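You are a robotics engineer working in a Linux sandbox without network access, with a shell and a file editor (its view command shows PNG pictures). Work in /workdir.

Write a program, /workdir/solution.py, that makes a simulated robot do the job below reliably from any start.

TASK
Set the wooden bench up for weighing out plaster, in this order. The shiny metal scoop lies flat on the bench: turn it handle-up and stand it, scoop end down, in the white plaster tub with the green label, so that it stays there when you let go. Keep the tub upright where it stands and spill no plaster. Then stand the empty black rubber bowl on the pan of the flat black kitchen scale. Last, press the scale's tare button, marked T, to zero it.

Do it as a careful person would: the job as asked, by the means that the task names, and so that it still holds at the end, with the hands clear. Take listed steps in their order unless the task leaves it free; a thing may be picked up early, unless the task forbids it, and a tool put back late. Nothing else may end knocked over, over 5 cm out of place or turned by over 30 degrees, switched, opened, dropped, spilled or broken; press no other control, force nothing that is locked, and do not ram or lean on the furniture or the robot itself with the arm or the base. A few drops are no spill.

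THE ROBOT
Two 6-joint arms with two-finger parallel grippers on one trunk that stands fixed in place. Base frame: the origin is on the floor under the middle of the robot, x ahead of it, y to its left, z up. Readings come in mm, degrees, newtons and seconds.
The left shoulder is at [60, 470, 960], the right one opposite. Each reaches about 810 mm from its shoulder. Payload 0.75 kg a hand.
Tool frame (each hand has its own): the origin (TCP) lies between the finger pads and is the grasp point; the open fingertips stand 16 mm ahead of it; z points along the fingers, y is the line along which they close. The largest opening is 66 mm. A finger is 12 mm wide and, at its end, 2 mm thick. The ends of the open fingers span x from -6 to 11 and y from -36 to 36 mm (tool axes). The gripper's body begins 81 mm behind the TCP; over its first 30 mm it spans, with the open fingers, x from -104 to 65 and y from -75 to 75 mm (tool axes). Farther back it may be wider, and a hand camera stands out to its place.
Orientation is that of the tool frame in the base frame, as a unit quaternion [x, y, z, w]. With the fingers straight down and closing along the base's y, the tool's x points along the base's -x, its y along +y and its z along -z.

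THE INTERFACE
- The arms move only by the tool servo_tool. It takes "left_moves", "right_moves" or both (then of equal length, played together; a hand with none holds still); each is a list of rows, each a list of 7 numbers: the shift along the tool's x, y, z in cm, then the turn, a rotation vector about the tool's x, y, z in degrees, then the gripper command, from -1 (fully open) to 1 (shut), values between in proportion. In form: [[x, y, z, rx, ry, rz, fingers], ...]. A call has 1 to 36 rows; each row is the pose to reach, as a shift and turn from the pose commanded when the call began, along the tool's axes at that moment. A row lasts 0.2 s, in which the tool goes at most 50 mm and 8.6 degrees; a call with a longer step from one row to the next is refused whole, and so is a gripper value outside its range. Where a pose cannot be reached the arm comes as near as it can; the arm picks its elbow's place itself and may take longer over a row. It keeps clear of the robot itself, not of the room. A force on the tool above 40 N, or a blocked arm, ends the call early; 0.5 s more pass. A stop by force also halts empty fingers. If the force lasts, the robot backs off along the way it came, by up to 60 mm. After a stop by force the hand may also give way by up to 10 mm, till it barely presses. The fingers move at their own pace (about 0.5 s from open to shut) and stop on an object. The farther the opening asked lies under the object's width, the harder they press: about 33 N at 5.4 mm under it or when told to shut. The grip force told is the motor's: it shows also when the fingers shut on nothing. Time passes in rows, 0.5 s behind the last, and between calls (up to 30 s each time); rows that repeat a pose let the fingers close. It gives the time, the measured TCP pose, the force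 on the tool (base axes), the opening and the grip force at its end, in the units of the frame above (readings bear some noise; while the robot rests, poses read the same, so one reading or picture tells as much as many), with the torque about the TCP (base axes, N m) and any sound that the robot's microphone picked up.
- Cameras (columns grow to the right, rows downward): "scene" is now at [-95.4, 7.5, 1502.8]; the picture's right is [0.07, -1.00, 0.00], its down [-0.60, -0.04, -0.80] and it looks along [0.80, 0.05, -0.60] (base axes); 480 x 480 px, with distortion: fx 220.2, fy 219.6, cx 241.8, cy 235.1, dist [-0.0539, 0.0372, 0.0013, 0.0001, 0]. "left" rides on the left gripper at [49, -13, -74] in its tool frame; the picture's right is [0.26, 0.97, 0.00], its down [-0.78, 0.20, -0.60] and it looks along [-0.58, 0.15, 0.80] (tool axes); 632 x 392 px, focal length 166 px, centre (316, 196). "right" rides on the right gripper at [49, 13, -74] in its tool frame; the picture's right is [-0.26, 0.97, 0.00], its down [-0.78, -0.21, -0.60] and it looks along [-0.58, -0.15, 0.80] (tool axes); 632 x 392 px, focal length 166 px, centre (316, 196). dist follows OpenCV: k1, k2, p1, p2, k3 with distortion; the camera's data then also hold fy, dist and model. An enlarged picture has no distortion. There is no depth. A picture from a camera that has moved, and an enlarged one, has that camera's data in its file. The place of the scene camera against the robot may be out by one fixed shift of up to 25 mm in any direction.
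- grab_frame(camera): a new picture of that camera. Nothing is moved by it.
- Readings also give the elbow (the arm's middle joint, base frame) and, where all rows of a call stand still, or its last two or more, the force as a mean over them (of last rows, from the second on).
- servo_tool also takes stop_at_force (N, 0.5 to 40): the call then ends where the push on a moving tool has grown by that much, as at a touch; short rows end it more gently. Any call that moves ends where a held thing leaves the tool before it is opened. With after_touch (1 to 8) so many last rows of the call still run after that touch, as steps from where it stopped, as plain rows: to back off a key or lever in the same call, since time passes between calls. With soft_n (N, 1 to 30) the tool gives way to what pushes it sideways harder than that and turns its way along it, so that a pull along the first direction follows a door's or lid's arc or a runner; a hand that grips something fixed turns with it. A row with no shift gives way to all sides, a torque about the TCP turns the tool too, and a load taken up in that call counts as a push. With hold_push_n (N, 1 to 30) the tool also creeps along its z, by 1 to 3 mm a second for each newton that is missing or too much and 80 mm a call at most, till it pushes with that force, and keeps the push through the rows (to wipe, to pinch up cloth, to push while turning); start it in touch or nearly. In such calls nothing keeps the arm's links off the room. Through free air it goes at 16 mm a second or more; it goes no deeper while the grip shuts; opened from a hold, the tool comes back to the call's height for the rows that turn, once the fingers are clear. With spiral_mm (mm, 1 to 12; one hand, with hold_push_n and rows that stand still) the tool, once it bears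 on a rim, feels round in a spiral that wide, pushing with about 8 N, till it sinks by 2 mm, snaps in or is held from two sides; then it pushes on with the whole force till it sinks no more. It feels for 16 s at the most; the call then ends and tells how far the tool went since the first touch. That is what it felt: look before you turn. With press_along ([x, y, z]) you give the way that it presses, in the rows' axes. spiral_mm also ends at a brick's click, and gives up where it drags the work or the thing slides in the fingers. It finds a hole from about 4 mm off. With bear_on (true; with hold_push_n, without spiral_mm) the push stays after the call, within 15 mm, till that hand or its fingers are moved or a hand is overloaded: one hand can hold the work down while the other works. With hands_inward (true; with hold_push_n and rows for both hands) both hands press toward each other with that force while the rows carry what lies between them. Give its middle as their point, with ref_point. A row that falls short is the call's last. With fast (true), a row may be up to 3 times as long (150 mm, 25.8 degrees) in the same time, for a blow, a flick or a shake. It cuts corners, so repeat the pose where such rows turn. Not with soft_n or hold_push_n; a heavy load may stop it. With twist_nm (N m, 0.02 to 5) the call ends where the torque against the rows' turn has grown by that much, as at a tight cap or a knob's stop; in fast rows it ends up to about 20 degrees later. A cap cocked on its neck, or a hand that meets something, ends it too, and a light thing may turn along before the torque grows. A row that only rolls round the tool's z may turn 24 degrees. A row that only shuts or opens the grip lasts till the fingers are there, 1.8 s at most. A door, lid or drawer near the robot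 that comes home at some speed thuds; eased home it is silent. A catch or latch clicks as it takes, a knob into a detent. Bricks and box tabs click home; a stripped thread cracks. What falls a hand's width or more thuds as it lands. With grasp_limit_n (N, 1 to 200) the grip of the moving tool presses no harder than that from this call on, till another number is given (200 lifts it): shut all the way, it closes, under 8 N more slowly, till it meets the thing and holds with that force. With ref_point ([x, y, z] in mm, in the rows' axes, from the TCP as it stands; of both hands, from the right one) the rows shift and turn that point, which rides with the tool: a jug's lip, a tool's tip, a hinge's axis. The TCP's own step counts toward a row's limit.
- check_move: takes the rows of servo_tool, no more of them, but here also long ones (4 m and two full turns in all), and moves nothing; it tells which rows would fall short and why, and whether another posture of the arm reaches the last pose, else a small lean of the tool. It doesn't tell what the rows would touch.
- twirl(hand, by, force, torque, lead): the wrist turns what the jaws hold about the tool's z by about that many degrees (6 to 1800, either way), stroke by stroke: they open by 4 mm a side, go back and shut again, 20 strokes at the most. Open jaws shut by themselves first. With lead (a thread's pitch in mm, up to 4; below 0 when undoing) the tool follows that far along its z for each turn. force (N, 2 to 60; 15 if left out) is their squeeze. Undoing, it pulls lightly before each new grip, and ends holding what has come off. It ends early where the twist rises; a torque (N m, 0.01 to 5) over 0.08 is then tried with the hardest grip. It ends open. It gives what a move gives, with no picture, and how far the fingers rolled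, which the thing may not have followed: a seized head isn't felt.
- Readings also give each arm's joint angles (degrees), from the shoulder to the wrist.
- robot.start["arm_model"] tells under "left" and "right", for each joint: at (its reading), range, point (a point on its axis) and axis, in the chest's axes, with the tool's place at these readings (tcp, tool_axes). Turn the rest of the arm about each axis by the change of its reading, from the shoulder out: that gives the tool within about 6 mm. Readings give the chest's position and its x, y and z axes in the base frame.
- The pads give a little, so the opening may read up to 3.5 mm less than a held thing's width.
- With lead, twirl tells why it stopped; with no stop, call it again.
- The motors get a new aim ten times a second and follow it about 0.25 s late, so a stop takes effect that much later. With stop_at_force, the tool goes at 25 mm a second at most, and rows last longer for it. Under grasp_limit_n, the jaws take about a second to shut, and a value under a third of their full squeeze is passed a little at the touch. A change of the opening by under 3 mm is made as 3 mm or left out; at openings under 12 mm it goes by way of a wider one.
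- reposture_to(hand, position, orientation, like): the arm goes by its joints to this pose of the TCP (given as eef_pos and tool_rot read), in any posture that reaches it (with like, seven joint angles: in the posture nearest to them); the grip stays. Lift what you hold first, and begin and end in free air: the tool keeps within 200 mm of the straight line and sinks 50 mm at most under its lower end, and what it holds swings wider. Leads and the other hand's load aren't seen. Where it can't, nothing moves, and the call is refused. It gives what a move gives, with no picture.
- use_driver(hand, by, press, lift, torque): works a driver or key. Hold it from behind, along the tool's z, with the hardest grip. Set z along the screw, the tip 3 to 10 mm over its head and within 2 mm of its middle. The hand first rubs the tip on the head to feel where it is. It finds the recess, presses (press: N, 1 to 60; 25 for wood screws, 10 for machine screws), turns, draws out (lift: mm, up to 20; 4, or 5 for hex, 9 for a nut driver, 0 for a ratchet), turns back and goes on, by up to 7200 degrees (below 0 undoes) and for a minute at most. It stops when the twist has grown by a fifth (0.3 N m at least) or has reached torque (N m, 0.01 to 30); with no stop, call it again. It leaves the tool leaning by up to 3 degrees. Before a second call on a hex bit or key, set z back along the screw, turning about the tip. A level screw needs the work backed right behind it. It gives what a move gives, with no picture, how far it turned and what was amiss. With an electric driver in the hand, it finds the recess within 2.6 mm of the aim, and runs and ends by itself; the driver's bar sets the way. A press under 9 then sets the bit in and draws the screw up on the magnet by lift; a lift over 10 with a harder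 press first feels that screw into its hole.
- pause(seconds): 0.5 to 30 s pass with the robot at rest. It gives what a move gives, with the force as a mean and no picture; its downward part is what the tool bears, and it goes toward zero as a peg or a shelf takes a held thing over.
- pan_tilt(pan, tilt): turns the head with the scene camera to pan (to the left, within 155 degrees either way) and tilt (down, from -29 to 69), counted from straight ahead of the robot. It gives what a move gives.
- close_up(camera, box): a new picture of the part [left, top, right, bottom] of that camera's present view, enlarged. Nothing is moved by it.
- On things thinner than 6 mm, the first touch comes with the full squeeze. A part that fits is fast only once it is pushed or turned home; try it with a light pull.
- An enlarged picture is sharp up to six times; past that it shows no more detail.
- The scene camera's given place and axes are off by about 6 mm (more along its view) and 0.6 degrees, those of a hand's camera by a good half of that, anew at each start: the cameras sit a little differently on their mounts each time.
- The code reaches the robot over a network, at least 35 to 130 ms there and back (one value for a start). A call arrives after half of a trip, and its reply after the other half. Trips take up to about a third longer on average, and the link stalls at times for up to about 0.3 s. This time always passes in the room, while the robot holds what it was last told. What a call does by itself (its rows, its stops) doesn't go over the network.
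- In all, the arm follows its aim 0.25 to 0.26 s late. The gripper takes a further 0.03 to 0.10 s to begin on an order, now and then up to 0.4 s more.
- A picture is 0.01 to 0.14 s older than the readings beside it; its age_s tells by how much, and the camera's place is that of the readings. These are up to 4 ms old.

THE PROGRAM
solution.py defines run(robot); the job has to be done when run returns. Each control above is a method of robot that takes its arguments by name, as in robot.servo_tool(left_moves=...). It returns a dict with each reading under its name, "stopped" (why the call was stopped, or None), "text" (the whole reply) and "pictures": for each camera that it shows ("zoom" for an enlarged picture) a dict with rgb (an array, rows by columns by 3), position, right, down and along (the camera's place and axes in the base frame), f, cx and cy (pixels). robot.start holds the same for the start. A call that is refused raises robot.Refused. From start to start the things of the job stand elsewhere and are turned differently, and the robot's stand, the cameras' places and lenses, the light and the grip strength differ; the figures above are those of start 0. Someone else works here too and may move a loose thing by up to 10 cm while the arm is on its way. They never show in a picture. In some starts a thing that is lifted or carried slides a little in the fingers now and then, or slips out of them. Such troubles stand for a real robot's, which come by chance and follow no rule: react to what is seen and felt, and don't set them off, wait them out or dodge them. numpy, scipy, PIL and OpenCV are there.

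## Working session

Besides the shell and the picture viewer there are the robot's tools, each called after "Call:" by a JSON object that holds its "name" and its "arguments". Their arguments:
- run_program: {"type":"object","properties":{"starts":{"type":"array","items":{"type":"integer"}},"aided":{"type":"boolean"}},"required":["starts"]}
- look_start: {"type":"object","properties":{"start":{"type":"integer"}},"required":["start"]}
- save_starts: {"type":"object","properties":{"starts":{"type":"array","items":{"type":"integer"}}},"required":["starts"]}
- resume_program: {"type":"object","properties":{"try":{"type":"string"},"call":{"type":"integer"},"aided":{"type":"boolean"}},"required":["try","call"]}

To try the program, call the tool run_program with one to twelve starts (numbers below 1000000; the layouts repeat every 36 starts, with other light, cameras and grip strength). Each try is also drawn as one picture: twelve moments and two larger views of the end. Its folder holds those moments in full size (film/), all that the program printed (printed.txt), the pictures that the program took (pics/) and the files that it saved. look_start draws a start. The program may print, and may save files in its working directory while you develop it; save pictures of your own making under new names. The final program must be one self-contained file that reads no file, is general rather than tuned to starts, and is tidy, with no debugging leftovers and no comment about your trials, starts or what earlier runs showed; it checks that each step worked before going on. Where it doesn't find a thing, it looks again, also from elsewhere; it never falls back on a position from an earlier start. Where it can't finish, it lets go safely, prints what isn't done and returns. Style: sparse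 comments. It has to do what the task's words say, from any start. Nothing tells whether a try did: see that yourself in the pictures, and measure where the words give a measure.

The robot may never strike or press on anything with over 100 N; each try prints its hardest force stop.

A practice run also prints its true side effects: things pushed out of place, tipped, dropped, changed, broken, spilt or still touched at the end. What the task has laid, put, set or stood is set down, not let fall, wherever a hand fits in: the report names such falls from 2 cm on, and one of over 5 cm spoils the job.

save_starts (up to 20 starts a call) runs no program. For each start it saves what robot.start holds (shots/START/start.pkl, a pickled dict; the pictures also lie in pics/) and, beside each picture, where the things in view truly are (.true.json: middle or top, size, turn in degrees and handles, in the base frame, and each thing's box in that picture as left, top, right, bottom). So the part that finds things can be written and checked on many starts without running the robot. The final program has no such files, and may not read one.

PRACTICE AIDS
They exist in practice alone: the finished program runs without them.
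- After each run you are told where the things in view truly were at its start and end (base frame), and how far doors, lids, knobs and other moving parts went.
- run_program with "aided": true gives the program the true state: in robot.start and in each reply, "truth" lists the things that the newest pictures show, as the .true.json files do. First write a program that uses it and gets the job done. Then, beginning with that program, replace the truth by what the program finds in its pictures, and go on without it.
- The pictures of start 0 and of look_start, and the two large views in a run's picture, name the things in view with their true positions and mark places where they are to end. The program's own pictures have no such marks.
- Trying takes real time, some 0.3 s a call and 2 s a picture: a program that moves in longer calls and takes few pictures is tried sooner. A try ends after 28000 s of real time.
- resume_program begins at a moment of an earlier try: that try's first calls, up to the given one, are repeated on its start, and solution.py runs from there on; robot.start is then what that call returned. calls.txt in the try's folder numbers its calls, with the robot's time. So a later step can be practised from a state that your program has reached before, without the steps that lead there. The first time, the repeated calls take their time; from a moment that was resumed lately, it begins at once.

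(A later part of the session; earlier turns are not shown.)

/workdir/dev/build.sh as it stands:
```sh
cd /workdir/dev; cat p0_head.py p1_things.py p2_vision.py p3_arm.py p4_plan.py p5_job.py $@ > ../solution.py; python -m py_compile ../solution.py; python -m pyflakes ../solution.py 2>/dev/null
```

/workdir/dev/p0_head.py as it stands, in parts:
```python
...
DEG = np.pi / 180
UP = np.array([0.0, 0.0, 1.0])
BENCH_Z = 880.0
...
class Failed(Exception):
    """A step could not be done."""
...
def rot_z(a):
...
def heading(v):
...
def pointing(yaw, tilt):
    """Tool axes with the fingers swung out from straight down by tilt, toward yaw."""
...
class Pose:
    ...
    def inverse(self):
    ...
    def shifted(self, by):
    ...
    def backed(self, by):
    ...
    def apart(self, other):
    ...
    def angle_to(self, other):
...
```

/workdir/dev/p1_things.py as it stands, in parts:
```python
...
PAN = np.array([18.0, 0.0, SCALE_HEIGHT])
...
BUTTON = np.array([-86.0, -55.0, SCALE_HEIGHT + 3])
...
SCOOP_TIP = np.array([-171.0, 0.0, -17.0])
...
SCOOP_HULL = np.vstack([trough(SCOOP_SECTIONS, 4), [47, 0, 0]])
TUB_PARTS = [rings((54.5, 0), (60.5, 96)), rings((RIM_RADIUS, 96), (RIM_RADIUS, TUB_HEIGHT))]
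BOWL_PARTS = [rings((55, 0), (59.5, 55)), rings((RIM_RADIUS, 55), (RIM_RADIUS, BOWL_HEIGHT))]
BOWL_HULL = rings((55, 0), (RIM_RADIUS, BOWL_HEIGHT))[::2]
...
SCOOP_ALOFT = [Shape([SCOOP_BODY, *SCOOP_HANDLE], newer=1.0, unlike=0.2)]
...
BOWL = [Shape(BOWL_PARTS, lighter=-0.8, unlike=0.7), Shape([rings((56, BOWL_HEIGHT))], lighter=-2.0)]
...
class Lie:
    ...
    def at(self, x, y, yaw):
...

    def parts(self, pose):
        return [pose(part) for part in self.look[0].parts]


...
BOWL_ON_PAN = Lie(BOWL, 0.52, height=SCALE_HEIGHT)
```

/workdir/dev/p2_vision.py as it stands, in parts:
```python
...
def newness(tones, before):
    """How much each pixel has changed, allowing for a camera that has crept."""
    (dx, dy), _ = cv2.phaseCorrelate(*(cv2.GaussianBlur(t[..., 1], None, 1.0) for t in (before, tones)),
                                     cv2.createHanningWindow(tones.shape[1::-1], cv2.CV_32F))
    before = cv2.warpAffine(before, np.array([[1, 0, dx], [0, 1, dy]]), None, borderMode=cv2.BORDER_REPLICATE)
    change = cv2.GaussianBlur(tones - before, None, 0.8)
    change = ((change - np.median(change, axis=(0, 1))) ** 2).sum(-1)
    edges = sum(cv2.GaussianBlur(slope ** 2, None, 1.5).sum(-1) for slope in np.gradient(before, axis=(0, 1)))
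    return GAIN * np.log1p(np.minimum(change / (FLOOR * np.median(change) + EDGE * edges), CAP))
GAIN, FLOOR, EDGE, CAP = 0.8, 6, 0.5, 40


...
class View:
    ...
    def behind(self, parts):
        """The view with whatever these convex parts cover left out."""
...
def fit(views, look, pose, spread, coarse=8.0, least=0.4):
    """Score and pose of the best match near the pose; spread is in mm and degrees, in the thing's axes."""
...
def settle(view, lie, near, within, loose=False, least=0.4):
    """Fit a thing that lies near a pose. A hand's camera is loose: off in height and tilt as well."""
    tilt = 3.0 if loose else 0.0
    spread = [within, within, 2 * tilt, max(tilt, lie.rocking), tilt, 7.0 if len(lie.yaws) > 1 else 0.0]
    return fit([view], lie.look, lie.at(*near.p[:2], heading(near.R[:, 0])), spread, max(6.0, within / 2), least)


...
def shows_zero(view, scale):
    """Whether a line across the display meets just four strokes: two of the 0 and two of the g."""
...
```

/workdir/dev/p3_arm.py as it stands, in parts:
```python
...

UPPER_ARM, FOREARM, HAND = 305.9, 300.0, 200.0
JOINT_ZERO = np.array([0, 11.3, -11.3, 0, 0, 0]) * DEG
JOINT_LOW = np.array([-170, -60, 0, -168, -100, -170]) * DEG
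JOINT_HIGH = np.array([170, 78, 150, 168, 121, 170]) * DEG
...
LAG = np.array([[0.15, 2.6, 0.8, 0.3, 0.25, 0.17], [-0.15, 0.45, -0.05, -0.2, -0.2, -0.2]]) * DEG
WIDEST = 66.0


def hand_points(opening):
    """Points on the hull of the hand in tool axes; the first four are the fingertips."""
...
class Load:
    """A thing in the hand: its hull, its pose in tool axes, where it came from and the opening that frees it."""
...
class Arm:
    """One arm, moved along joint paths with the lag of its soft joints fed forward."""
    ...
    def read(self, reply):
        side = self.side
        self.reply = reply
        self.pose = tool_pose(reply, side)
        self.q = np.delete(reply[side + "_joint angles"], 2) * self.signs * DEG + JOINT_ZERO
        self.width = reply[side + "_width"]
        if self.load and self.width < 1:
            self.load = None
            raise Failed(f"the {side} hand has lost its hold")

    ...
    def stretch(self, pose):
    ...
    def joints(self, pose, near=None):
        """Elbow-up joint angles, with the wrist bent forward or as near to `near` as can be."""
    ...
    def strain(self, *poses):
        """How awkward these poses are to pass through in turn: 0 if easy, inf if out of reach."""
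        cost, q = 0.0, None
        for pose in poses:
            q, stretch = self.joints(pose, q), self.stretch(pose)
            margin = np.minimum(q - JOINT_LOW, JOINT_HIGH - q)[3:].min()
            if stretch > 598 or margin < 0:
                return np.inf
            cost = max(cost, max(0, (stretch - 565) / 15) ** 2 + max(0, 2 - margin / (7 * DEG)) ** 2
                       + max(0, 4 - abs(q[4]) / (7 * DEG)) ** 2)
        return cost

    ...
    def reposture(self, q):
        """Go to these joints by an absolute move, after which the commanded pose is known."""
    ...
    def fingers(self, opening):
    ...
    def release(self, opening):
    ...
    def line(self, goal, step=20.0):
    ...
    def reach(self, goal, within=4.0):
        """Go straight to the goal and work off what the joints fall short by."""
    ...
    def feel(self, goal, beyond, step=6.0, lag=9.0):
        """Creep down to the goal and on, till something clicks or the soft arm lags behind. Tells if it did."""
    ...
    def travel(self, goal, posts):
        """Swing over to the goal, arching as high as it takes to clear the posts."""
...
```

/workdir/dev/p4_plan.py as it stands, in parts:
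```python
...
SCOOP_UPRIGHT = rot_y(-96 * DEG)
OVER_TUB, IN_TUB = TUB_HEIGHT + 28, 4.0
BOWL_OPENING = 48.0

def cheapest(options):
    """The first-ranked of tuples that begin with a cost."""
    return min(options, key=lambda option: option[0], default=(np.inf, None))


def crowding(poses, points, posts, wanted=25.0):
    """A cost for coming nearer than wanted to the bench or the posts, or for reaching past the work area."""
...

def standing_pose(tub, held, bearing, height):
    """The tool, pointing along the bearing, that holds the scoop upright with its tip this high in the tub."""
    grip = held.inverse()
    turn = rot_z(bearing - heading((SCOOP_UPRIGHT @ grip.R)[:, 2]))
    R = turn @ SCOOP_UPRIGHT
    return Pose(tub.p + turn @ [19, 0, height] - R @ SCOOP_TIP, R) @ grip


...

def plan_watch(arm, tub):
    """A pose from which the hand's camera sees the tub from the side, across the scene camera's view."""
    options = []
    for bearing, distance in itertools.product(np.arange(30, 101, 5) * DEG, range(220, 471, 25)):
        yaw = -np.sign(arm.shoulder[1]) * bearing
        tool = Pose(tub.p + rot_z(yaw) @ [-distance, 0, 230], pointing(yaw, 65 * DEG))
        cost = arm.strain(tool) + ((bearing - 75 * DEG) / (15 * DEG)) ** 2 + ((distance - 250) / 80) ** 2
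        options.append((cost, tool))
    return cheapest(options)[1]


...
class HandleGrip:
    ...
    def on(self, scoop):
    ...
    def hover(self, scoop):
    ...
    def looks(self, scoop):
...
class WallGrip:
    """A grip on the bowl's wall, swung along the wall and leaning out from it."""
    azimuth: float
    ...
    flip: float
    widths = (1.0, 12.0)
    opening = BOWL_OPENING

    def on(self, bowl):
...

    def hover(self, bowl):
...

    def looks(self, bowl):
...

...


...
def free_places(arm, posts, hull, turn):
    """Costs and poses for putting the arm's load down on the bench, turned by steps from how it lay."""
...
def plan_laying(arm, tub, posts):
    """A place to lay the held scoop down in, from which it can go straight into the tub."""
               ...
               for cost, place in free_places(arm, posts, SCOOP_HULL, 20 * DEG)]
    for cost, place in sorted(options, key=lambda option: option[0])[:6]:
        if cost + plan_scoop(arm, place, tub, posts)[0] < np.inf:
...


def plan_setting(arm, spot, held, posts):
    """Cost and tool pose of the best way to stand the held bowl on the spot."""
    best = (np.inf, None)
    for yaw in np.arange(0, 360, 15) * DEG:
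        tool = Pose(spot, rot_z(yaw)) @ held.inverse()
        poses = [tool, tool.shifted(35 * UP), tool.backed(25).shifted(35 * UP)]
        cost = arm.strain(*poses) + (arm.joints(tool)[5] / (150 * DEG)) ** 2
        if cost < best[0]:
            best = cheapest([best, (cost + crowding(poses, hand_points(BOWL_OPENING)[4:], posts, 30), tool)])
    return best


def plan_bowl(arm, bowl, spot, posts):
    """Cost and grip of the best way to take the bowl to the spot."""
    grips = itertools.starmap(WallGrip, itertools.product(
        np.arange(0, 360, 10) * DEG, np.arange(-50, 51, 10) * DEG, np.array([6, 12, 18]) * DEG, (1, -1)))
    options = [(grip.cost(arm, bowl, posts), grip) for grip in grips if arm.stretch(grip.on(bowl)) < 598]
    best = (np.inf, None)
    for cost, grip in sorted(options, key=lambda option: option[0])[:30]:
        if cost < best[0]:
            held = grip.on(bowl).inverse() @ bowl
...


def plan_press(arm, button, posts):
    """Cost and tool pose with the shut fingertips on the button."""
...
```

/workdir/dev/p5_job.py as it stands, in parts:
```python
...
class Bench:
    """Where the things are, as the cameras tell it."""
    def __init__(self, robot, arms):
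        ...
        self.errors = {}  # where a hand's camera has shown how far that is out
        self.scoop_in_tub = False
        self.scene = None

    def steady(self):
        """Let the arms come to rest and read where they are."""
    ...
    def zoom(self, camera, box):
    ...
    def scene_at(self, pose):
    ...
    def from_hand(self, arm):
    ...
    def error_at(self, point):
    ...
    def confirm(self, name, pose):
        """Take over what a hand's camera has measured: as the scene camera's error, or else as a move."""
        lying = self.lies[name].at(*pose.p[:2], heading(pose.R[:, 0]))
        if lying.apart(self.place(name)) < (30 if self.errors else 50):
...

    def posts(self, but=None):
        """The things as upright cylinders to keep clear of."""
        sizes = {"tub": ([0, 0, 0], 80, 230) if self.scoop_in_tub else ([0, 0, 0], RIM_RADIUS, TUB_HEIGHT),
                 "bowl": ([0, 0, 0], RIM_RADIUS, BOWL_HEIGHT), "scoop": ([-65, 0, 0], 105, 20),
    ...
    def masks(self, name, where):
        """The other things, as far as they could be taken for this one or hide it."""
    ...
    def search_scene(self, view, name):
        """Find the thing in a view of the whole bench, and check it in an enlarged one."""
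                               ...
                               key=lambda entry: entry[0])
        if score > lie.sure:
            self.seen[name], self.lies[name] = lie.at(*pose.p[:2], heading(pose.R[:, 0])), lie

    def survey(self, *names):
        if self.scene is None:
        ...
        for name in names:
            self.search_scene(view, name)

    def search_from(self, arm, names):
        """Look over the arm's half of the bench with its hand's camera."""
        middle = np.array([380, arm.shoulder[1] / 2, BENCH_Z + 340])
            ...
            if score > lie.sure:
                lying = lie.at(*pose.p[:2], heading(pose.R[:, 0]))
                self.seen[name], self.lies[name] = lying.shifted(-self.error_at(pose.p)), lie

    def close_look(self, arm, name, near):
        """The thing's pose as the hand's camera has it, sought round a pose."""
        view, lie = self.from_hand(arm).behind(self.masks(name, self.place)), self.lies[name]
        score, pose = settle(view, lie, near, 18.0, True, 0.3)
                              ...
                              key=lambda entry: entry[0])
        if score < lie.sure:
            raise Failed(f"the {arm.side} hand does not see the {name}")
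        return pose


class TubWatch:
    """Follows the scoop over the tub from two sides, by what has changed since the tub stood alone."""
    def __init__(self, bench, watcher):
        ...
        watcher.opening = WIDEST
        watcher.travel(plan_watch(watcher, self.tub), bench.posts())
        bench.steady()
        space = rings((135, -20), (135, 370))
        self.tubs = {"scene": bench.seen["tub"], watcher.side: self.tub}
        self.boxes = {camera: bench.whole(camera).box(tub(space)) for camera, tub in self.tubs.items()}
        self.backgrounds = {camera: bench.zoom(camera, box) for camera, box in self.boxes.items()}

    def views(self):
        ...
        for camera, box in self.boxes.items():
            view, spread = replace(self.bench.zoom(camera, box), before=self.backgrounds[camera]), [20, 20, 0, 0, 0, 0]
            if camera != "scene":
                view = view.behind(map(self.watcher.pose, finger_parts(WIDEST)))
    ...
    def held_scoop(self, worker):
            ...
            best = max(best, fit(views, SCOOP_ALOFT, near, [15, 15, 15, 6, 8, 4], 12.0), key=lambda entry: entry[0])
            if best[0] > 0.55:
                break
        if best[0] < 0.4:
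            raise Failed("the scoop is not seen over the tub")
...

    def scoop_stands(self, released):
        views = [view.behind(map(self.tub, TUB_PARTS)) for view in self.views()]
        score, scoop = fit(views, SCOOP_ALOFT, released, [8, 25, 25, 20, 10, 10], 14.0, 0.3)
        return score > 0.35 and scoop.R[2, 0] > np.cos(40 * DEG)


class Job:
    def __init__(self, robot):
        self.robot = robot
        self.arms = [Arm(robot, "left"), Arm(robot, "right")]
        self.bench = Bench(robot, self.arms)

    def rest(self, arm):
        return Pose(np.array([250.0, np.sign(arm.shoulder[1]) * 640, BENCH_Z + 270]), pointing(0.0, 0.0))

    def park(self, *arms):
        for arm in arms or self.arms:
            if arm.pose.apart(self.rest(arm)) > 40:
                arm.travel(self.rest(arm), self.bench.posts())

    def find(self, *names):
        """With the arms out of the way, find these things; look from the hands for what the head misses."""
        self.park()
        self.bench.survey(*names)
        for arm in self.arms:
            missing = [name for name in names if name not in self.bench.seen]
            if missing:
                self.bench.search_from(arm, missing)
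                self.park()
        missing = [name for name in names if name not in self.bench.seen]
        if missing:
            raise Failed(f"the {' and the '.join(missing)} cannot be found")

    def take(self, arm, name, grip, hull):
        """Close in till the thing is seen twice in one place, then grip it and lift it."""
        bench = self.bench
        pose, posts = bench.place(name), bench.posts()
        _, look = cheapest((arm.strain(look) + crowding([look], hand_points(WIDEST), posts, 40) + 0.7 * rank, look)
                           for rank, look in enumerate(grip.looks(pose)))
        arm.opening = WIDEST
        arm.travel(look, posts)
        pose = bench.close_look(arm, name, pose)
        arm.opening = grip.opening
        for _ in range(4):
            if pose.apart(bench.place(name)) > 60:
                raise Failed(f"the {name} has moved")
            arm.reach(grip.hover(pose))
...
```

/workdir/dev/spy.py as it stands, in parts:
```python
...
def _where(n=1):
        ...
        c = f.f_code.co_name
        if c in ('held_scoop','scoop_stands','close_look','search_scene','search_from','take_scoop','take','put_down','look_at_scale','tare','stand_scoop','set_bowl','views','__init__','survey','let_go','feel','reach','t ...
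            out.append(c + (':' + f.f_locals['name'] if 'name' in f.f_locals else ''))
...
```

```bash
cd /workdir/dev && export OMP_NUM_THREADS=1 OPENBLAS_NUM_THREADS=1 && cp p5_job.py p5_old.py && python - <<'E'
s=open('p2_vision.py').read()
s=s.replace('''    return GAIN * np.log1p(np.minimum(change / (FLOOR * np.median(change) + EDGE * edges), CAP))
GAIN, FLOOR, EDGE, CAP = 0.8, 6, 0.5, 40
''','''    return np.log1p(np.minimum(change / (6 * np.median(change) + 0.25 * edges + 1e-4), 20))
''')
open('p2_vision.py','w').write(s)
s=open('p3_arm.py').read()
s=s.replace("WIDEST = 66.0\n","WIDEST, EMPTY = 66.0, 0.7\n").replace("self.width < 1:","self.width < EMPTY:")
open('p3_arm.py','w').write(s)
s=open('p4_plan.py').read()
s=s.replace("widths = (1.0, 12.0)","widths = (EMPTY, 12.0)")
s=s.replace('''def plan_bowl(arm, bowl, spot, posts):
    """Cost and grip of the best way to take the bowl to the spot."""
    grips = itertools.starmap(WallGrip, itertools.product(
        np.arange(0, 360, 10) * DEG, np.arange(-50, 51, 10) * DEG, np.array([6, 12, 18]) * DEG, (1, -1)))
    options = [(grip.cost(arm, bowl, posts), grip) for grip in grips if arm.stretch(grip.on(bowl)) < 598]
    best = (np.inf, None)
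    for cost, grip in sorted(options, key=lambda option: option[0])[:30]:
''','''def wall_grips(arm, bowl, posts):
    """Costs and grips for taking the bowl, the best first."""
    grips = itertools.starmap(WallGrip, itertools.product(
        np.arange(0, 360, 10) * DEG, np.arange(-50, 51, 10) * DEG, np.array([6, 12, 18]) * DEG, (1, -1)))
    return ranked((grip.cost(arm, bowl, posts), grip) for grip in grips if arm.stretch(grip.on(bowl)) < LONGEST)


def plan_bowl(arm, bowl, spot, posts):
    """Cost and grip of the best way to take the bowl to the spot."""
    best = (np.inf, None)
    for cost, grip in wall_grips(arm, bowl, posts)[:30]:
''')
s=s.replace('''def cheapest(options):
    """The first-ranked of tuples that begin with a cost."""
    return min(options, key=lambda option: option[0], default=(np.inf, None))
''','''def ranked(options):
    """Tuples that begin with a cost, the cheapest first."""
    return sorted(options, key=lambda option: option[0])


def cheapest(options):
    return min(options, key=lambda option: option[0], default=(np.inf, None))
''')
s=s.replace("sorted(options, key=lambda option: option[0])[:6]","ranked(options)[:6]")
s=s.replace('''def plan_press(''','''def plan_handover(arm, other, posts):
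    """A place to put the held bowl down in, near the other arm."""
    cost, place = cheapest((cost + place.apart(Pose(other.shoulder)) / 30, place)
                           for cost, place in free_places(arm, posts, BOWL_HULL, 30 * DEG))
    if cost == np.inf:
        raise Failed("there is no place to put the bowl down for the other hand")
    return place


def plan_press(''')
open('p4_plan.py','w').write(s)
s=open('p3_arm.py').read()
s=s.replace("UPPER_ARM, FOREARM, HAND = 305.9, 300.0, 200.0\n","UPPER_ARM, FOREARM, HAND = 305.9, 300.0, 200.0\nLONGEST = 598.0  # from the shoulder to the wrist\n").replace("stretch > 598","stretch > LONGEST")
open('p3_arm.py','w').write(s)

s=open('p5_job.py').read()
# ---- Bench
s=s.replace('''        self.scoop_in_tub = False
        self.scene = None
''','''        self.missed = None  # where a hand's camera has just looked in vain
        self.scoop_in_tub = False
        self.scene = None
''')
s=s.replace('''        if score > lie.sure:
            self.seen[name], self.lies[name] = lie.at(*pose.p[:2], heading(pose.R[:, 0])), lie

    def survey''','''        if score > lie.sure and not (self.missed and pose.apart(self.missed) < 20):
            self.seen[name], self.lies[name] = lie.levelled(pose), lie

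    def survey''')
s=s.replace('''            self.search_scene(view, name)

''','''            self.search_scene(view, name)
        self.missed = None

''')
s=s.replace("lying = self.lies[name].at(*pose.p[:2], heading(pose.R[:, 0]))","lying = self.lies[name].levelled(pose)")
s=s.replace('''                lying = lie.at(*pose.p[:2], heading(pose.R[:, 0]))
                self.seen[name], self.lies[name] = lying.shifted(-self.error_at(pose.p)), lie''','''                self.seen[name], self.lies[name] = lie.levelled(pose).shifted(-self.error_at(pose.p)), lie''')
s=s.replace('''        if score < lie.sure:
            raise Failed(f"the {arm.side} hand does not see the {name}")
''','''        if score < lie.sure:
            self.missed = self.seen[name]
            raise Failed(f"the {arm.side} hand does not see the {name}")
''')
# ---- TubWatch
s=s.replace('''        self.backgrounds = {camera: bench.zoom(camera, box) for camera, box in self.boxes.items()}
''','''        self.backgrounds = {}
        self.backgrounds.update(zip(self.boxes, self.views()))
''')
s=s.replace('''        watcher.travel(plan_watch(watcher, self.tub), bench.posts())
        bench.steady()
''','''        watcher.travel(plan_watch(watcher, self.tub), bench.posts())
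''')
s=s.replace('''            view, spread = replace(self.bench.zoom(camera, box), before=self.backgrounds[camera]), [20, 20, 0, 0, 0, 0]
''','''            view = replace(self.bench.zoom(camera, box), before=self.backgrounds.get(camera))
            spread = [20, 20, 0, 0, 0, 0]
''')
s=s.replace("if best[0] > 0.55:","if best[0] > 0.58:").replace("if best[0] < 0.4:","if best[0] < 0.46:")
s=s.replace('''    def scoop_stands(self, released):
        views = [view.behind(map(self.tub, TUB_PARTS)) for view in self.views()]
        score, scoop = fit(views, SCOOP_ALOFT, released, [8, 25, 25, 20, 10, 10], 14.0, 0.3)
        return score > 0.35 and scoop.R[2, 0] > np.cos(40 * DEG)
''','''    def scoop_stands(self, facing):
        views = [view.behind(map(self.tub, TUB_PARTS)) for view in self.views()]
        for turn in (0, 90, -90, 180):
            near = standing_scoop(self.tub, facing + turn * DEG, IN_TUB)
            score, scoop = fit(views, SCOOP_ALOFT, near, [8, 25, 25, 20, 10, 10], 14.0, 0.3)
            if score > 0.42 and scoop.R[2, 0] > np.cos(40 * DEG):
                return True
        return False
''')
i=s.index('class Job:')
s=s[:i]+'''class Job:
    STEPS = ("stand the scoop in the tub", "stand the bowl on the scale", "tare the scale")

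    def __init__(self, robot):
        self.robot = robot
        self.arms = [Arm(robot, "left"), Arm(robot, "right")]
        self.bench = Bench(robot, self.arms)
        self.layings = self.settings = 0
        self.pressed = False

    def other(self, arm):
        return self.arms[arm is self.arms[0]]

    def best_arm(self, plan, *args):
        """Cost, plan and arm for whichever arm does it best."""
        return cheapest((*plan(arm, *args), arm) for arm in self.arms)

    def park(self, *arms):
        for arm in arms or self.arms:
            rest = Pose(np.array([250.0, np.sign(arm.shoulder[1]) * 640, BENCH_Z + 270]), pointing(0.0, 0.0))
            if self.bench.scene is None:
                arm.reposture(arm.joints(rest))
            elif arm.pose.apart(rest) > 40:
                arm.travel(rest, self.bench.posts())

    def find(self, *names):
        """With the arms out of the way, find these things; look from the hands for what the head misses."""
        self.park()
        self.bench.survey(*names)
        for arm in (*self.arms, None):
            missing = [name for name in names if name not in self.bench.seen]
            if not missing:
                return
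            if not arm:
                raise Failed(f"the {' and the '.join(missing)} cannot be found")
            self.bench.search_from(arm, missing)
            self.park()

    def take(self, arm, name, grip, hull):
        """Close in till the thing is seen twice in one place, then grip it and lift it."""
        bench = self.bench
        pose, posts = bench.place(name), bench.posts()
        _, look = cheapest((arm.strain(look) + crowding([look], hand_points(WIDEST), posts, 40) + 0.7 * rank, look)
                           for rank, look in enumerate(grip.looks(pose)))
        arm.opening = WIDEST
        arm.travel(look, posts)
        pose = bench.close_look(arm, name, pose)
        arm.opening = grip.opening
        for _ in range(4):
            if pose.apart(bench.place(name)) > 60:
                raise Failed(f"the {name} has moved")
            arm.reach(grip.hover(pose))
            before, pose = pose, bench.close_look(arm, name, pose)
            if np.linalg.norm((pose.p - before.p)[:2]) < 7:
                break
        else:
            raise Failed(f"the {name} does not keep still")
        bench.confirm(name, pose)
        arm.reach(grip.on(pose))
        arm.fingers(0)
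        if not grip.widths[0] < arm.width < grip.widths[1]:
            raise Failed(f"the {arm.side} hand has no proper hold of the {name}")
        held = grip.on(pose).inverse() @ Pose(pose.p, bench.lies[name].levelled(pose).R)
        arm.load = Load(hull, held, arm.pose @ held, grip.opening)
        del bench.seen[name]
        lifts = [arm.pose.backed(back).shifted(up * UP) for back, up in ((15, 35), (35, 20), (55, 5))]
        arm.line(min(lifts, key=arm.strain))

    def put_down(self, arm, place):
        """Lower what the hand holds till it bears, let go and draw back."""
        tool = place @ arm.load.held.inverse()
        if arm.pose.apart(tool) > 60:
            arm.travel(tool.shifted(35 * UP), self.bench.posts())
        arm.reach(tool.shifted(20 * UP))
        if not arm.feel(tool, 30):
            raise Failed(f"the {arm.side} hand finds nothing to put its load on")
        arm.release(arm.load.opening)
        self.withdraw(arm)

    def withdraw(self, arm):
        ways = [arm.pose.backed(back).shifted(up * UP) for back, up in ((35, 50), (55, 30), (80, 5))]
        arm.line(min(ways, key=arm.strain))

    def let_go(self):
        """Put back whatever is held and take the hands away from the things."""
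        for arm in self.arms:
            if arm.load:
                self.put_down(arm, arm.load.source)
            if arm.opening == 0:
                arm.fingers(45)
                self.withdraw(arm)
            elif arm.pose.p[2] < BENCH_Z + 60:
                self.withdraw(arm)

    def take_scoop(self, arm, grip):
        self.take(arm, "scoop", grip, SCOOP_HULL)
        look = self.bench.lies["scoop"].look
        score, scoop = fit([self.bench.from_hand(arm)], look, arm.pose @ arm.load.held, [5, 3, 4, 6, 10, 3], 8.0)
        if score > 0.45:
            arm.load.held = arm.pose.inverse() @ scoop

    def lay_scoop_anew(self):
        bench = self.bench
        self.layings += 1
        cost, grip, arm = self.best_arm(plan_any_grip, bench.place("scoop"), bench.posts("scoop"))
        if cost == np.inf:
            raise Failed("the scoop is out of reach")
        self.take_scoop(arm, grip)
        self.put_down(arm, plan_laying(arm, bench.place("tub"), bench.posts()))

    def line_up(self, worker, watch):
        """Bring the scoop upright over the tub's mouth. Tells which way it faces there."""
        tub, load, posts = watch.tub, worker.load, self.bench.posts()
        cost, facing = plan_standing(worker, tub, load.held, posts)
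        if cost == np.inf:
            raise Failed("the scoop has turned in the fingers")
        worker.travel(standing_scoop(tub, facing, OVER_TUB) @ load.held.inverse(), posts)
        over = standing_scoop(tub, facing, OVER_TUB - 10)
        for _ in range(6):
            scoop = watch.held_scoop(worker)
            load.held = worker.pose.inverse() @ scoop
            if np.linalg.norm((over(SCOOP_TIP) - scoop(SCOOP_TIP))[:2]) < 7 and over.angle_to(scoop) < 6 * DEG:
                return facing
            worker.reach(over @ load.held.inverse())
        raise Failed("the scoop does not line up with the tub")

    def lower_scoop(self, worker, tub, facing):
        above, inside, bottom = (standing_scoop(tub, facing, height) @ worker.load.held.inverse()
                                 for height in (OVER_TUB - 20, 25, IN_TUB))
        worker.reach(above)
        if worker.feel(inside, 0, step=12.0, lag=14.0):
            worker.line(above.shifted(20 * UP))
            raise Failed("the scoop has caught on the tub")
        worker.feel(bottom, 24)
        worker.release(30)
        worker.fingers(WIDEST)
        worker.line(worker.pose.backed(90).shifted(20 * UP))

    def stand_scoop(self):
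        bench = self.bench
        if not bench.errors:
            self.look_at_scale()
        cost, grip, worker = self.best_arm(plan_scoop, bench.place("scoop"), bench.place("tub"), bench.posts("scoop"))
        if cost > 9 + 30 * self.layings:
            return self.lay_scoop_anew()
        self.park(worker)
        watch, facing = TubWatch(bench, self.other(worker)), 0.0
        self.take_scoop(worker, grip)
        try:
            facing = self.line_up(worker, watch)
            self.lower_scoop(worker, watch.tub, facing)
        except Failed as trouble:
            if worker.load:
                raise
            print(f"Trouble: {trouble}.")
            self.let_go()
        self.park(worker)
        bench.scoop_in_tub = watch.scoop_stands(facing)
        if not bench.scoop_in_tub:
            raise Failed("the scoop does not stand in the tub")

    def look_at_scale(self):
        """The arm that can press the button, its pose for that, and the scale as its camera has it."""
        bench = self.bench
        cost, press, arm = self.best_arm(plan_press, bench.place("scale")(BUTTON), bench.posts("scale"))
        if cost == np.inf:
            raise Failed("the scale is out of reach")
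        arm.opening = WIDEST
        arm.travel(press.shifted([15, 0, 105]), bench.posts())
        scale = bench.close_look(arm, "scale", bench.place("scale"))
        bench.confirm("scale", scale)
        return arm, press, scale

    def hand_bowl_over(self):
        bench = self.bench
        bowl, posts = bench.place("bowl"), bench.posts("bowl")
        cost, grip, arm = self.best_arm(lambda arm: cheapest(wall_grips(arm, bowl, posts)))
        if cost == np.inf:
            raise Failed("the bowl is out of reach")
        self.take(arm, "bowl", grip, BOWL_HULL)
        self.put_down(arm, plan_handover(arm, self.other(arm), posts))

    def set_bowl(self):
        bench = self.bench
        scale, posts = bench.place("scale"), bench.posts("bowl")
        cost, grip, arm = self.best_arm(plan_bowl, bench.place("bowl"), scale(PAN), posts)
        if cost == np.inf:
            return self.hand_bowl_over()
        self.pressed = False
        self.take(arm, "bowl", grip, BOWL_HULL)
        load, place = arm.load, plan_setting(arm, scale(PAN), arm.load.held, posts)[1]
        if not place:
            raise Failed("the bowl cannot be brought to the scale")
        arm.travel(place.shifted(35 * UP) @ load.held.inverse(), bench.posts())
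        view = bench.from_hand(arm)
        score, bowl = fit([view], BOWL, arm.pose @ load.held, [5, 5, 4, 6, 6, 0], 8.0)
        if score > BOWL_ON_PAN.sure:
            load.held = arm.pose.inverse() @ bowl
        scale = bench.close_look(arm, "scale", scale, view.behind(map(arm.pose @ load.held, BOWL_PARTS)))
        self.put_down(arm, Pose(scale(PAN), place.R))
        self.settings += 1
        bench.seen["bowl"], bench.lies["bowl"] = bench.seen["scale"] @ Pose(PAN), BOWL_ON_PAN

    def tare(self):
        arm, press, scale = self.look_at_scale()
        arm.opening = 0
        for _ in range(4):
            arm.reach(Pose(scale(BUTTON) + 20 * UP, press.R).backed(16), within=2.5)
            before, scale = scale, self.bench.close_look(arm, "scale", scale)
            if np.linalg.norm(scale(BUTTON) - before(BUTTON)) < 4:
                break
        press = Pose(scale(BUTTON), press.R).backed(16)
        arm.reach(press.shifted(8 * UP), within=2.5)
        self.pressed = arm.feel(press, 30, step=3.0, lag=16.0)
        arm.line(press.shifted(100 * UP))
        arm.opening = WIDEST

    def steps_done(self):
        """Look the bench over and count the steps that hold."""
        bench = self.bench
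        if not bench.scoop_in_tub:
            self.find("scale", "tub", "bowl", "scoop")
            return 0
        self.find("scale", "tub", "bowl")
        scale = bench.seen["scale"]
        if bench.seen["bowl"].apart(scale @ Pose(PAN)) > 15 + 5 * self.settings:
            return 1
        return 3 if self.pressed and shows_zero(bench.scene_at(scale), scale) else 2

    def attempt(self, action):
        try:
            action()
        except (Failed, self.robot.Refused) as trouble:
            print(f"Trouble: {trouble}.")

    def advance(self):
        self.let_go()
        self.done = self.steps_done()
        if self.done < len(self.STEPS):
            (self.stand_scoop, self.set_bowl, self.tare)[self.done]()

    def run(self):
        self.done = 0
        for _ in range(16):
            self.attempt(self.advance)
            if self.done == len(self.STEPS):
                print("Done.")
                return
        self.attempt(self.let_go)
        self.attempt(self.park)
        print(f"Not done: {'; '.join(self.STEPS[self.done:])}.")


def run(robot):
    Job(robot).run()
'''
s=s.replace('''    def close_look(self, arm, name, near):
        """The thing's pose as the hand's camera has it, sought round a pose."""
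        view, lie = self.from_hand(arm).behind(self.masks(name, self.place)), self.lies[name]''','''    def close_look(self, arm, name, near, view=None):
        """The thing's pose as the hand's camera has it, sought round a pose."""
        view, lie = (view or self.from_hand(arm)).behind(self.masks(name, self.place)), self.lies[name]''')
open('p5_job.py','w').write(s)

s=open('p1_things.py').read()
s=s.replace('''    def parts(self, pose):''','''    def levelled(self, pose):
        return self.at(*pose.p[:2], heading(pose.R[:, 0]))

    def parts(self, pose):''')
open('p1_things.py','w').write(s)
s=open('p2_vision.py').read()
s=s.replace("lie.at(*near.p[:2], heading(near.R[:, 0]))","lie.levelled(near)")
open('p2_vision.py','w').write(s)

s=open('p4_plan.py').read()
a=s.index('def standing_pose'); b=s.index('def plan_watch')
s=s[:a]+'''def standing_scoop(tub, facing, height):
    """The scoop upright with its tip this high in the tub."""
    R = rot_z(facing) @ SCOOP_UPRIGHT
    return Pose(tub.p + rot_z(facing) @ [19, 0, height] - R @ SCOOP_TIP, R)


def plan_standing(arm, tub, held, posts):
    """Cost and facing of the best way to stand the held scoop in the tub."""
    grip, best = held.inverse(), (np.inf, 0.0)
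    ahead = heading(tub.p - arm.shoulder) - heading((SCOOP_UPRIGHT @ grip.R)[:, 2])
    for swing in np.arange(-50, 31, 5) * DEG:
        facing = ahead + np.sign(arm.shoulder[1]) * swing
        over, down = (standing_scoop(tub, facing, height) @ grip for height in (OVER_TUB, IN_TUB))
        cost = arm.strain(over, down) + abs(swing + 25 * DEG) / (20 * DEG)
        if cost < best[0]:
            best = min(best, (cost + crowding([down], hand_points(50), posts), facing))
    return best


'''+s[b:]
s=s.replace('''    """Cost and tool pose of the best way to stand the held bowl on the spot."""
    best = (np.inf, None)
    for yaw in np.arange(0, 360, 15) * DEG:
        tool = Pose(spot, rot_z(yaw)) @ held.inverse()
''','''    """Cost and pose of the best way to stand the held bowl on the spot."""
    best = (np.inf, None)
    for yaw in np.arange(0, 360, 15) * DEG:
        place = Pose(spot, rot_z(yaw))
        tool = place @ held.inverse()
''').replace("hand_points(BOWL_OPENING)[4:], posts, 30), tool)])","hand_points(BOWL_OPENING)[4:], posts, 30), place)])")
open('p4_plan.py','w').write(s)
s=open('spy.py').read()
s=s.replace("'search','reposture')","'search','reposture','line_up','lower_scoop','lay_scoop_anew','hand_bowl_over','steps_done')")
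open('spy.py','w').write(s)
E
sh build.sh spy.py
```

```text
(no output)
```

```bash
cd /workdir/dev && python - <<'E'
s=open('p5_job.py').read()
s=s.replace('''        sizes = {"tub": ([0, 0, 0], 80, 230) if self.scoop_in_tub else''','''        at_large = "scoop" not in self.seen and not any(arm.load for arm in self.arms)
        sizes = {"tub": ([0, 0, 0], 80, 230) if self.scoop_in_tub or at_large else''')
open('p5_job.py','w').write(s)
E
sh build.sh spy.py
```

```text
(no output)
```

Call:
{"name": "run_program", "arguments": {"starts": [11,28], "aided": true}}

```text
start 11: the program ran to its end; ended at 418 s after 225 calls; force stops 0; side effects: none; picture: runs/014_start11/film.png
truly, at the start (base frame, mm): flour scoop middle [586.0, 259.0, 901.0], turned 52.0 degrees; plaster tub middle [675.0, 65.0, 930.0], turned 103.0 degrees; rubber bowl middle [712.0, -102.0, 910.0], turned 26.0 degrees; kitchen scale pan top [628.0, -280.0, 898.0], turned -90.0 degrees; kitchen scale middle [610.0, -280.0, 889.0], turned -90.0 degrees
truly, at the end (base frame, mm): flour scoop middle [651.0, 80.0, 978.0], turned 127.0 degrees; plaster tub middle [675.0, 65.0, 930.0], turned 103.0 degrees; rubber bowl middle [637.0, -272.0, 928.0], turned -18.0 degrees; kitchen scale pan top [628.0, -280.0, 898.0], turned -90.0 degrees; kitchen scale tare button middle [524.0, -335.0, 899.0], slid to -0.0 (shut 0.0, open 2.0)
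truly, parts that move: kitchen scale tare button slides from 0 (shut) to 2 (open) mm: -0 at the start, -0 to 1.3 on the way, -0 at the end; laser measure key slides from 0 (shut) to 4 (open) mm: -0 at the start, -0 to -0 on the way, -0 at the end; cordless driver chuck turns from 0 (shut) to 360 (open) degrees: -0 at the start, -0 to -0 on the way, -0 at the end; cordless driver trigger slides from 0 (shut) to 8 (open) mm: -0 at the start, -0 to -0 on the way, -0 at the end; cordless driver direction switch turns from 0 (shut) to 90 (open) degrees: 0 at the start, 0 to 0 on the way, 0 at the end; fourth hinge screw slides from 0 (shut) to 10 (open) mm: 0 at the start, 0 to 0 on the way, 0 at the end; third hinge screw slides from 0 (shut) to 10 (open) mm: 0 at the start, 0 to 0 on the way, 0 at the end; second hinge screw slides from 0 (shut) to 10 (open) mm: 0 at the start, 0 to 0 on the way, 0 at the end
Trouble: the scoop has moved.
Trouble: the left hand has no proper hold of the scoop.
Trouble: the right hand does not see the scale.
Done.
calls 225 pics 75 clock 398.6 cpu 55

start 28: the program ran to its end; ended at 814 s after 377 calls; force stops 8, the hardest at 40 N; side effects: none; picture: runs/014_start28/film.png
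truly, at the start (base frame, mm): flour scoop middle [596.0, 329.0, 901.0], turned 28.0 degrees; plaster tub middle [684.0, 104.0, 930.0], turned 104.0 degrees; rubber bowl middle [496.0, 93.0, 910.0], turned -87.0 degrees; kitchen scale pan top [578.0, -180.0, 898.0], turned -90.0 degrees; kitchen scale tare button middle [474.0, -235.0, 899.0], slid to -0.0 (shut 0.0, open 2.0)
truly, at the end (base frame, mm): flour scoop middle [659.0, 121.0, 982.0], turned 135.0 degrees; plaster tub middle [683.0, 105.0, 930.0], turned 104.0 degrees; rubber bowl middle [576.0, -189.0, 928.0], turned -90.0 degrees; kitchen scale tare button middle [474.0, -235.0, 899.0], slid to -0.0 (shut 0.0, open 2.0)
truly, parts that move: kitchen scale tare button slides from 0 (shut) to 2 (open) mm: -0 at the start, -0 to 1.6 on the way, -0 at the end; laser measure key slides from 0 (shut) to 4 (open) mm: -0 at the start, -0 to -0 on the way, -0 at the end; cordless driver chuck turns from 0 (shut) to 360 (open) degrees: -0 at the start, -0 to -0 on the way, -0 at the end; cordless driver trigger slides from 0 (shut) to 8 (open) mm: -0 at the start, -0 to -0 on the way, -0 at the end; cordless driver direction switch turns from 0 (shut) to 90 (open) degrees: 0 at the start, 0 to 0 on the way, 0 at the end; fourth hinge screw slides from 0 (shut) to 10 (open) mm: 0 at the start, 0 to 0 on the way, 0 at the end; third hinge screw slides from 0 (shut) to 10 (open) mm: 0 at the start, 0 to 0 on the way, 0 at the end; second hinge screw slides from 0 (shut) to 10 (open) mm: 0 at the start, 0 to 0 on the way, 0 at the end
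   NOTE 27 take:scoop<take_scoop<stand_scoop ['stopped in row 5 (left hand): the held thing left the tool; the commanded pose is now the measured one']
Trouble: the left hand has lost its hold.
Trouble: the right hand does not see the scale.
   NOTE 148 reach<put_down<let_go ['stopped in row 3 (right hand): the force on the tool passed its limit at 40 N (the readings are from after the stop); the commanded pose is now the measured one']
   NOTE 149 reach<put_down<let_go ['stopped in row 3 (right hand): the force on the tool passed its limit at 40 N (the readings are from after the stop); the commanded pose is now the measured one']
Trouble: the right hand has met something.
   NOTE 151 feel<put_down<let_go ['stopped in row 6 (right hand): the force on the tool passed its limit at 40 N (the readings are from after the stop); the commanded pose is now the measured one']
   NOTE 152 feel<put_down<let_go ['stopped in row 8 (right hand): the force on the tool passed its limit at 40 N (the readings are from after the stop); the commanded pose is now the measured one']
   NOTE 154 withdraw<put_down<let_go ['stopped in row 3 (right hand): the force on the tool passed its limit at 40 N (the readings are from after the stop); the commanded pose is now the measured one']
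   NOTE 155 travel<park<steps_done ['stopped in row 3 (right hand): the force on the tool passed its limit at 40 N (the readings are from after the stop); the commanded pose is now the measured one']
Trouble: the right hand does not see the scale.
   NOTE 188 feel<put_down<let_go ['stopped in row 8 (right hand): the force on the tool passed its limit at 40 N (the readings are from after the stop); the commanded pose is now the measured one']
   NOTE 189 feel<put_down<let_go ['stopped in row 7 (right hand): the force on the tool passed its limit at 40 N (the readings are from after the stop); the commanded pose is now the measured one']
Trouble: the right hand does not see the scale.
Trouble: the right hand does not see the scale.
Trouble: the right hand does not see the scale.
Done.
calls 377 pics 103 clock 795.5 cpu 82
```

```bash
cd /workdir/dev && export OMP_NUM_THREADS=1 OPENBLAS_NUM_THREADS=1 && for r in 014_start11 014_start28; do grep "fit" ../runs/$r/log.txt | grep "set_bowl" | grep -v take | cut -c1-140; done; grep -n "^14[0-9] \|^15[0-6] " ../runs/014_start28/log.txt | cut -c1-190
```

```text
      fit 154 set_bowl BOWL 0.52 [ 625.6 -283.9  935.6] d [-1.  -3.   2.3] [0.3 6.1 0. ]
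      fit 155 close_look:scale<set_bowl SCALE 0.35 [ 691.2 -288.6  879.1] d [83.1 -8.  -0.9] [ 4.  24.3 -0.4]
      fit 185 set_bowl BOWL 0.54 [ 615.6 -292.4  934.8] d [-0.6 -3.8  2.5] [-1.   5.7  0. ]
      fit 186 close_look:scale<set_bowl SCALE 0.52 [ 613.7 -284.2  880.3] d [14.9  3.3  0.3] [ 0.4  2.1 -2.3]
      fit 114 set_bowl BOWL 0.78 [ 573.7 -185.2  938. ] d [ 2.5 -0.8  3.9] [ 0.9 -6.9  0. ]
      fit 115 close_look:scale<set_bowl SCALE 0.37 [ 553.2 -192.1  872.9] d [-0.7 -6.1 -7.1] [-0.8  1.1  0.2]
      fit 145 set_bowl BOWL 0.86 [ 577.4 -185.7  947.1] d [ 6.  14.8 10.7] [13.5  1.6 -0. ]
      fit 146 close_look:scale<set_bowl SCALE 0.33 [ 550.  -181.3  878. ] d [-3.9 22.2 -2. ] [0.2 1.5 0.7]
      fit 176 set_bowl BOWL 0.81 [ 572.7 -197.6  934.9] d [ 1.7 -0.  -1.3] [ 0.6 -4.5  0. ]
      fit 177 close_look:scale<set_bowl SCALE 0.4 [ 560.  -195.1  874.4] d [ 6.1  8.6 -5.6] [ 0.1  1.6 -0.5]
      fit 207 set_bowl BOWL 0.65 [ 574.5 -182.3  939.3] d [ 3.5 14.4  3.3] [ 6.6  2.3 -0. ]
      fit 208 close_look:scale<set_bowl SCALE 0.34 [ 552.4 -181.2  877.9] d [-1.1 21.8 -2.1] [0.  2.5 0.7]
      fit 238 set_bowl BOWL 0.7 [ 572.3 -200.4  939.2] d [ 0.7 -5.3  1.9] [ 3.8 -5.3  0. ]
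      fit 239 close_look:scale<set_bowl SCALE 0.38 [ 554.6 -192.5  872.3] d [ 1.  11.  -7.7] [-0.3  1.9  0.4]
      fit 269 set_bowl BOWL 0.62 [ 572.9 -190.2  928.7] d [ 0.8 14.1  0.2] [ 3.9  4.9 -0. ]
      fit 270 close_look:scale<set_bowl SCALE 0.43 [ 554.1 -181.3  877.8] d [ 0.  21.6 -2.2] [0.2 3.3 0.9]
165:140 246.5 reach<take:bowl<set_bowl right [444.  100.1 914.2] w 48.1 F [-16.7, -23.4, 0.4] q [52.4, 50.1, 0.0, 47.3, 17.9, 45.9, -38.2] 
166:141 248.3 fingers<take:bowl<set_bowl right [446.2 101.  917.5] w 6.1 F [-11.0, -15.4, 2.9] q [52.2, 50.2, 0.0, 46.9, 18.1, 45.8, -38.4] 
167:142 250.2 take:bowl<set_bowl right [431.2  66.  960.7] w 5.2 F [9.5, 10.9, -4.4] q [51.2, 38.8, 0.0, 59.3, 19.1, 45.8, -40.4] 
168:143 254.1 travel<set_bowl right [ 539.5 -137.   979.7] w 5.2 F [2.5, 2.0, 6.3] q [36.7, 21.9, 0.0, 84.5, -10.4, 33.8, 5.9] 
169:145 None pic 45 set_bowl scoop ([658.0, 122.0, 983.0], 135.0, 112, [[640.0, 143.0, 1042.0]]) tub ([683.0, 105.0, 930.0], 104.0, 0, None) bowl ([562.0, -178.0, 976.0], -133.0, 7, None)
172:146 264.4 travel<put_down<let_go right [ 446.2   60.3 1155.4] w 5.0 F [-20.8, -23.5, -16.8] q [49.7, 36.4, 0.0, 31.8, 16.0, 62.1, -28.3] 
173:147 266.8 travel<put_down<let_go right [449.   99.8 956.7] w 5.0 F [2.0, 2.3, 5.3] q [50.6, 56.6, 0.0, 26.0, 19.6, 64.7, -32.6] 
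174:148 268.4 reach<put_down<let_go right [448.4  99.7 941. ] w 5.0 F [-13.3, -14.7, -3.9] q [50.8, 56.0, 0.0, 30.0, 19.7, 61.9, -33.4] 
175:149 269.5 reach<put_down<let_go right [447.6 100.  948. ] w 5.0 F [-12.9, -15.6, -1.2] q [50.8, 54.3, 0.0, 32.3, 20.3, 60.2, -34.1] 
176:150 270.6 reach<put_down<let_go right [447.4 100.6 940.1] w 5.0 F [-23.8, -27.6, -4.6] q [50.8, 55.8, 0.0, 30.6, 20.3, 61.3, -34.1] 
177:151 272.4 feel<put_down<let_go right [448.  100.2 934.6] w 5.0 F [-7.9, -11.4, -2.9] q [50.7, 55.4, 0.0, 32.4, 20.5, 59.8, -34.5] 
178:152 274.9 feel<put_down<let_go right [448.5 101.4 946.6] w 5.0 F [1.8, 3.0, 0.8] q [50.7, 54.6, 0.0, 32.3, 20.7, 59.5, -34.6] 
179:153 276.3 fingers<put_down<let_go right [448.5 101.3 946.6] w 47.7 F [-0.6, -0.1, 0.0] q [50.7, 54.6, 0.0, 32.3, 20.7, 59.6, -34.6] 
180:154 277.5 withdraw<put_down<let_go right [448.   96.1 953.8] w 47.7 F [-23.0, -27.1, -5.6] q [50.4, 52.5, 0.0, 35.0, 21.1, 59.1, -35.3] 
181:155 278.7 travel<park<steps_done right [446.6  95.8 967.4] w 47.7 F [-9.7, -10.6, 0.8] q [50.5, 50.8, 0.0, 36.0, 21.2, 58.6, -35.5] 
182:156 286.4 travel<park<steps_done right [ 342.8 -475.  1335.4] w 47.7 F [8.8, -1.3, 15.2] q [-7.7, -25.5, 0.0, 70.3, 9.5, 88.0, -40.4] 
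```

```bash
cd /workdir/dev && export OMP_NUM_THREADS=1 OPENBLAS_NUM_THREADS=1 && python sf.py 3 290 0 014_start11:154,155,186 014_start28:114,115,146,145,207,208,269,270
```

```text
(no output)
```

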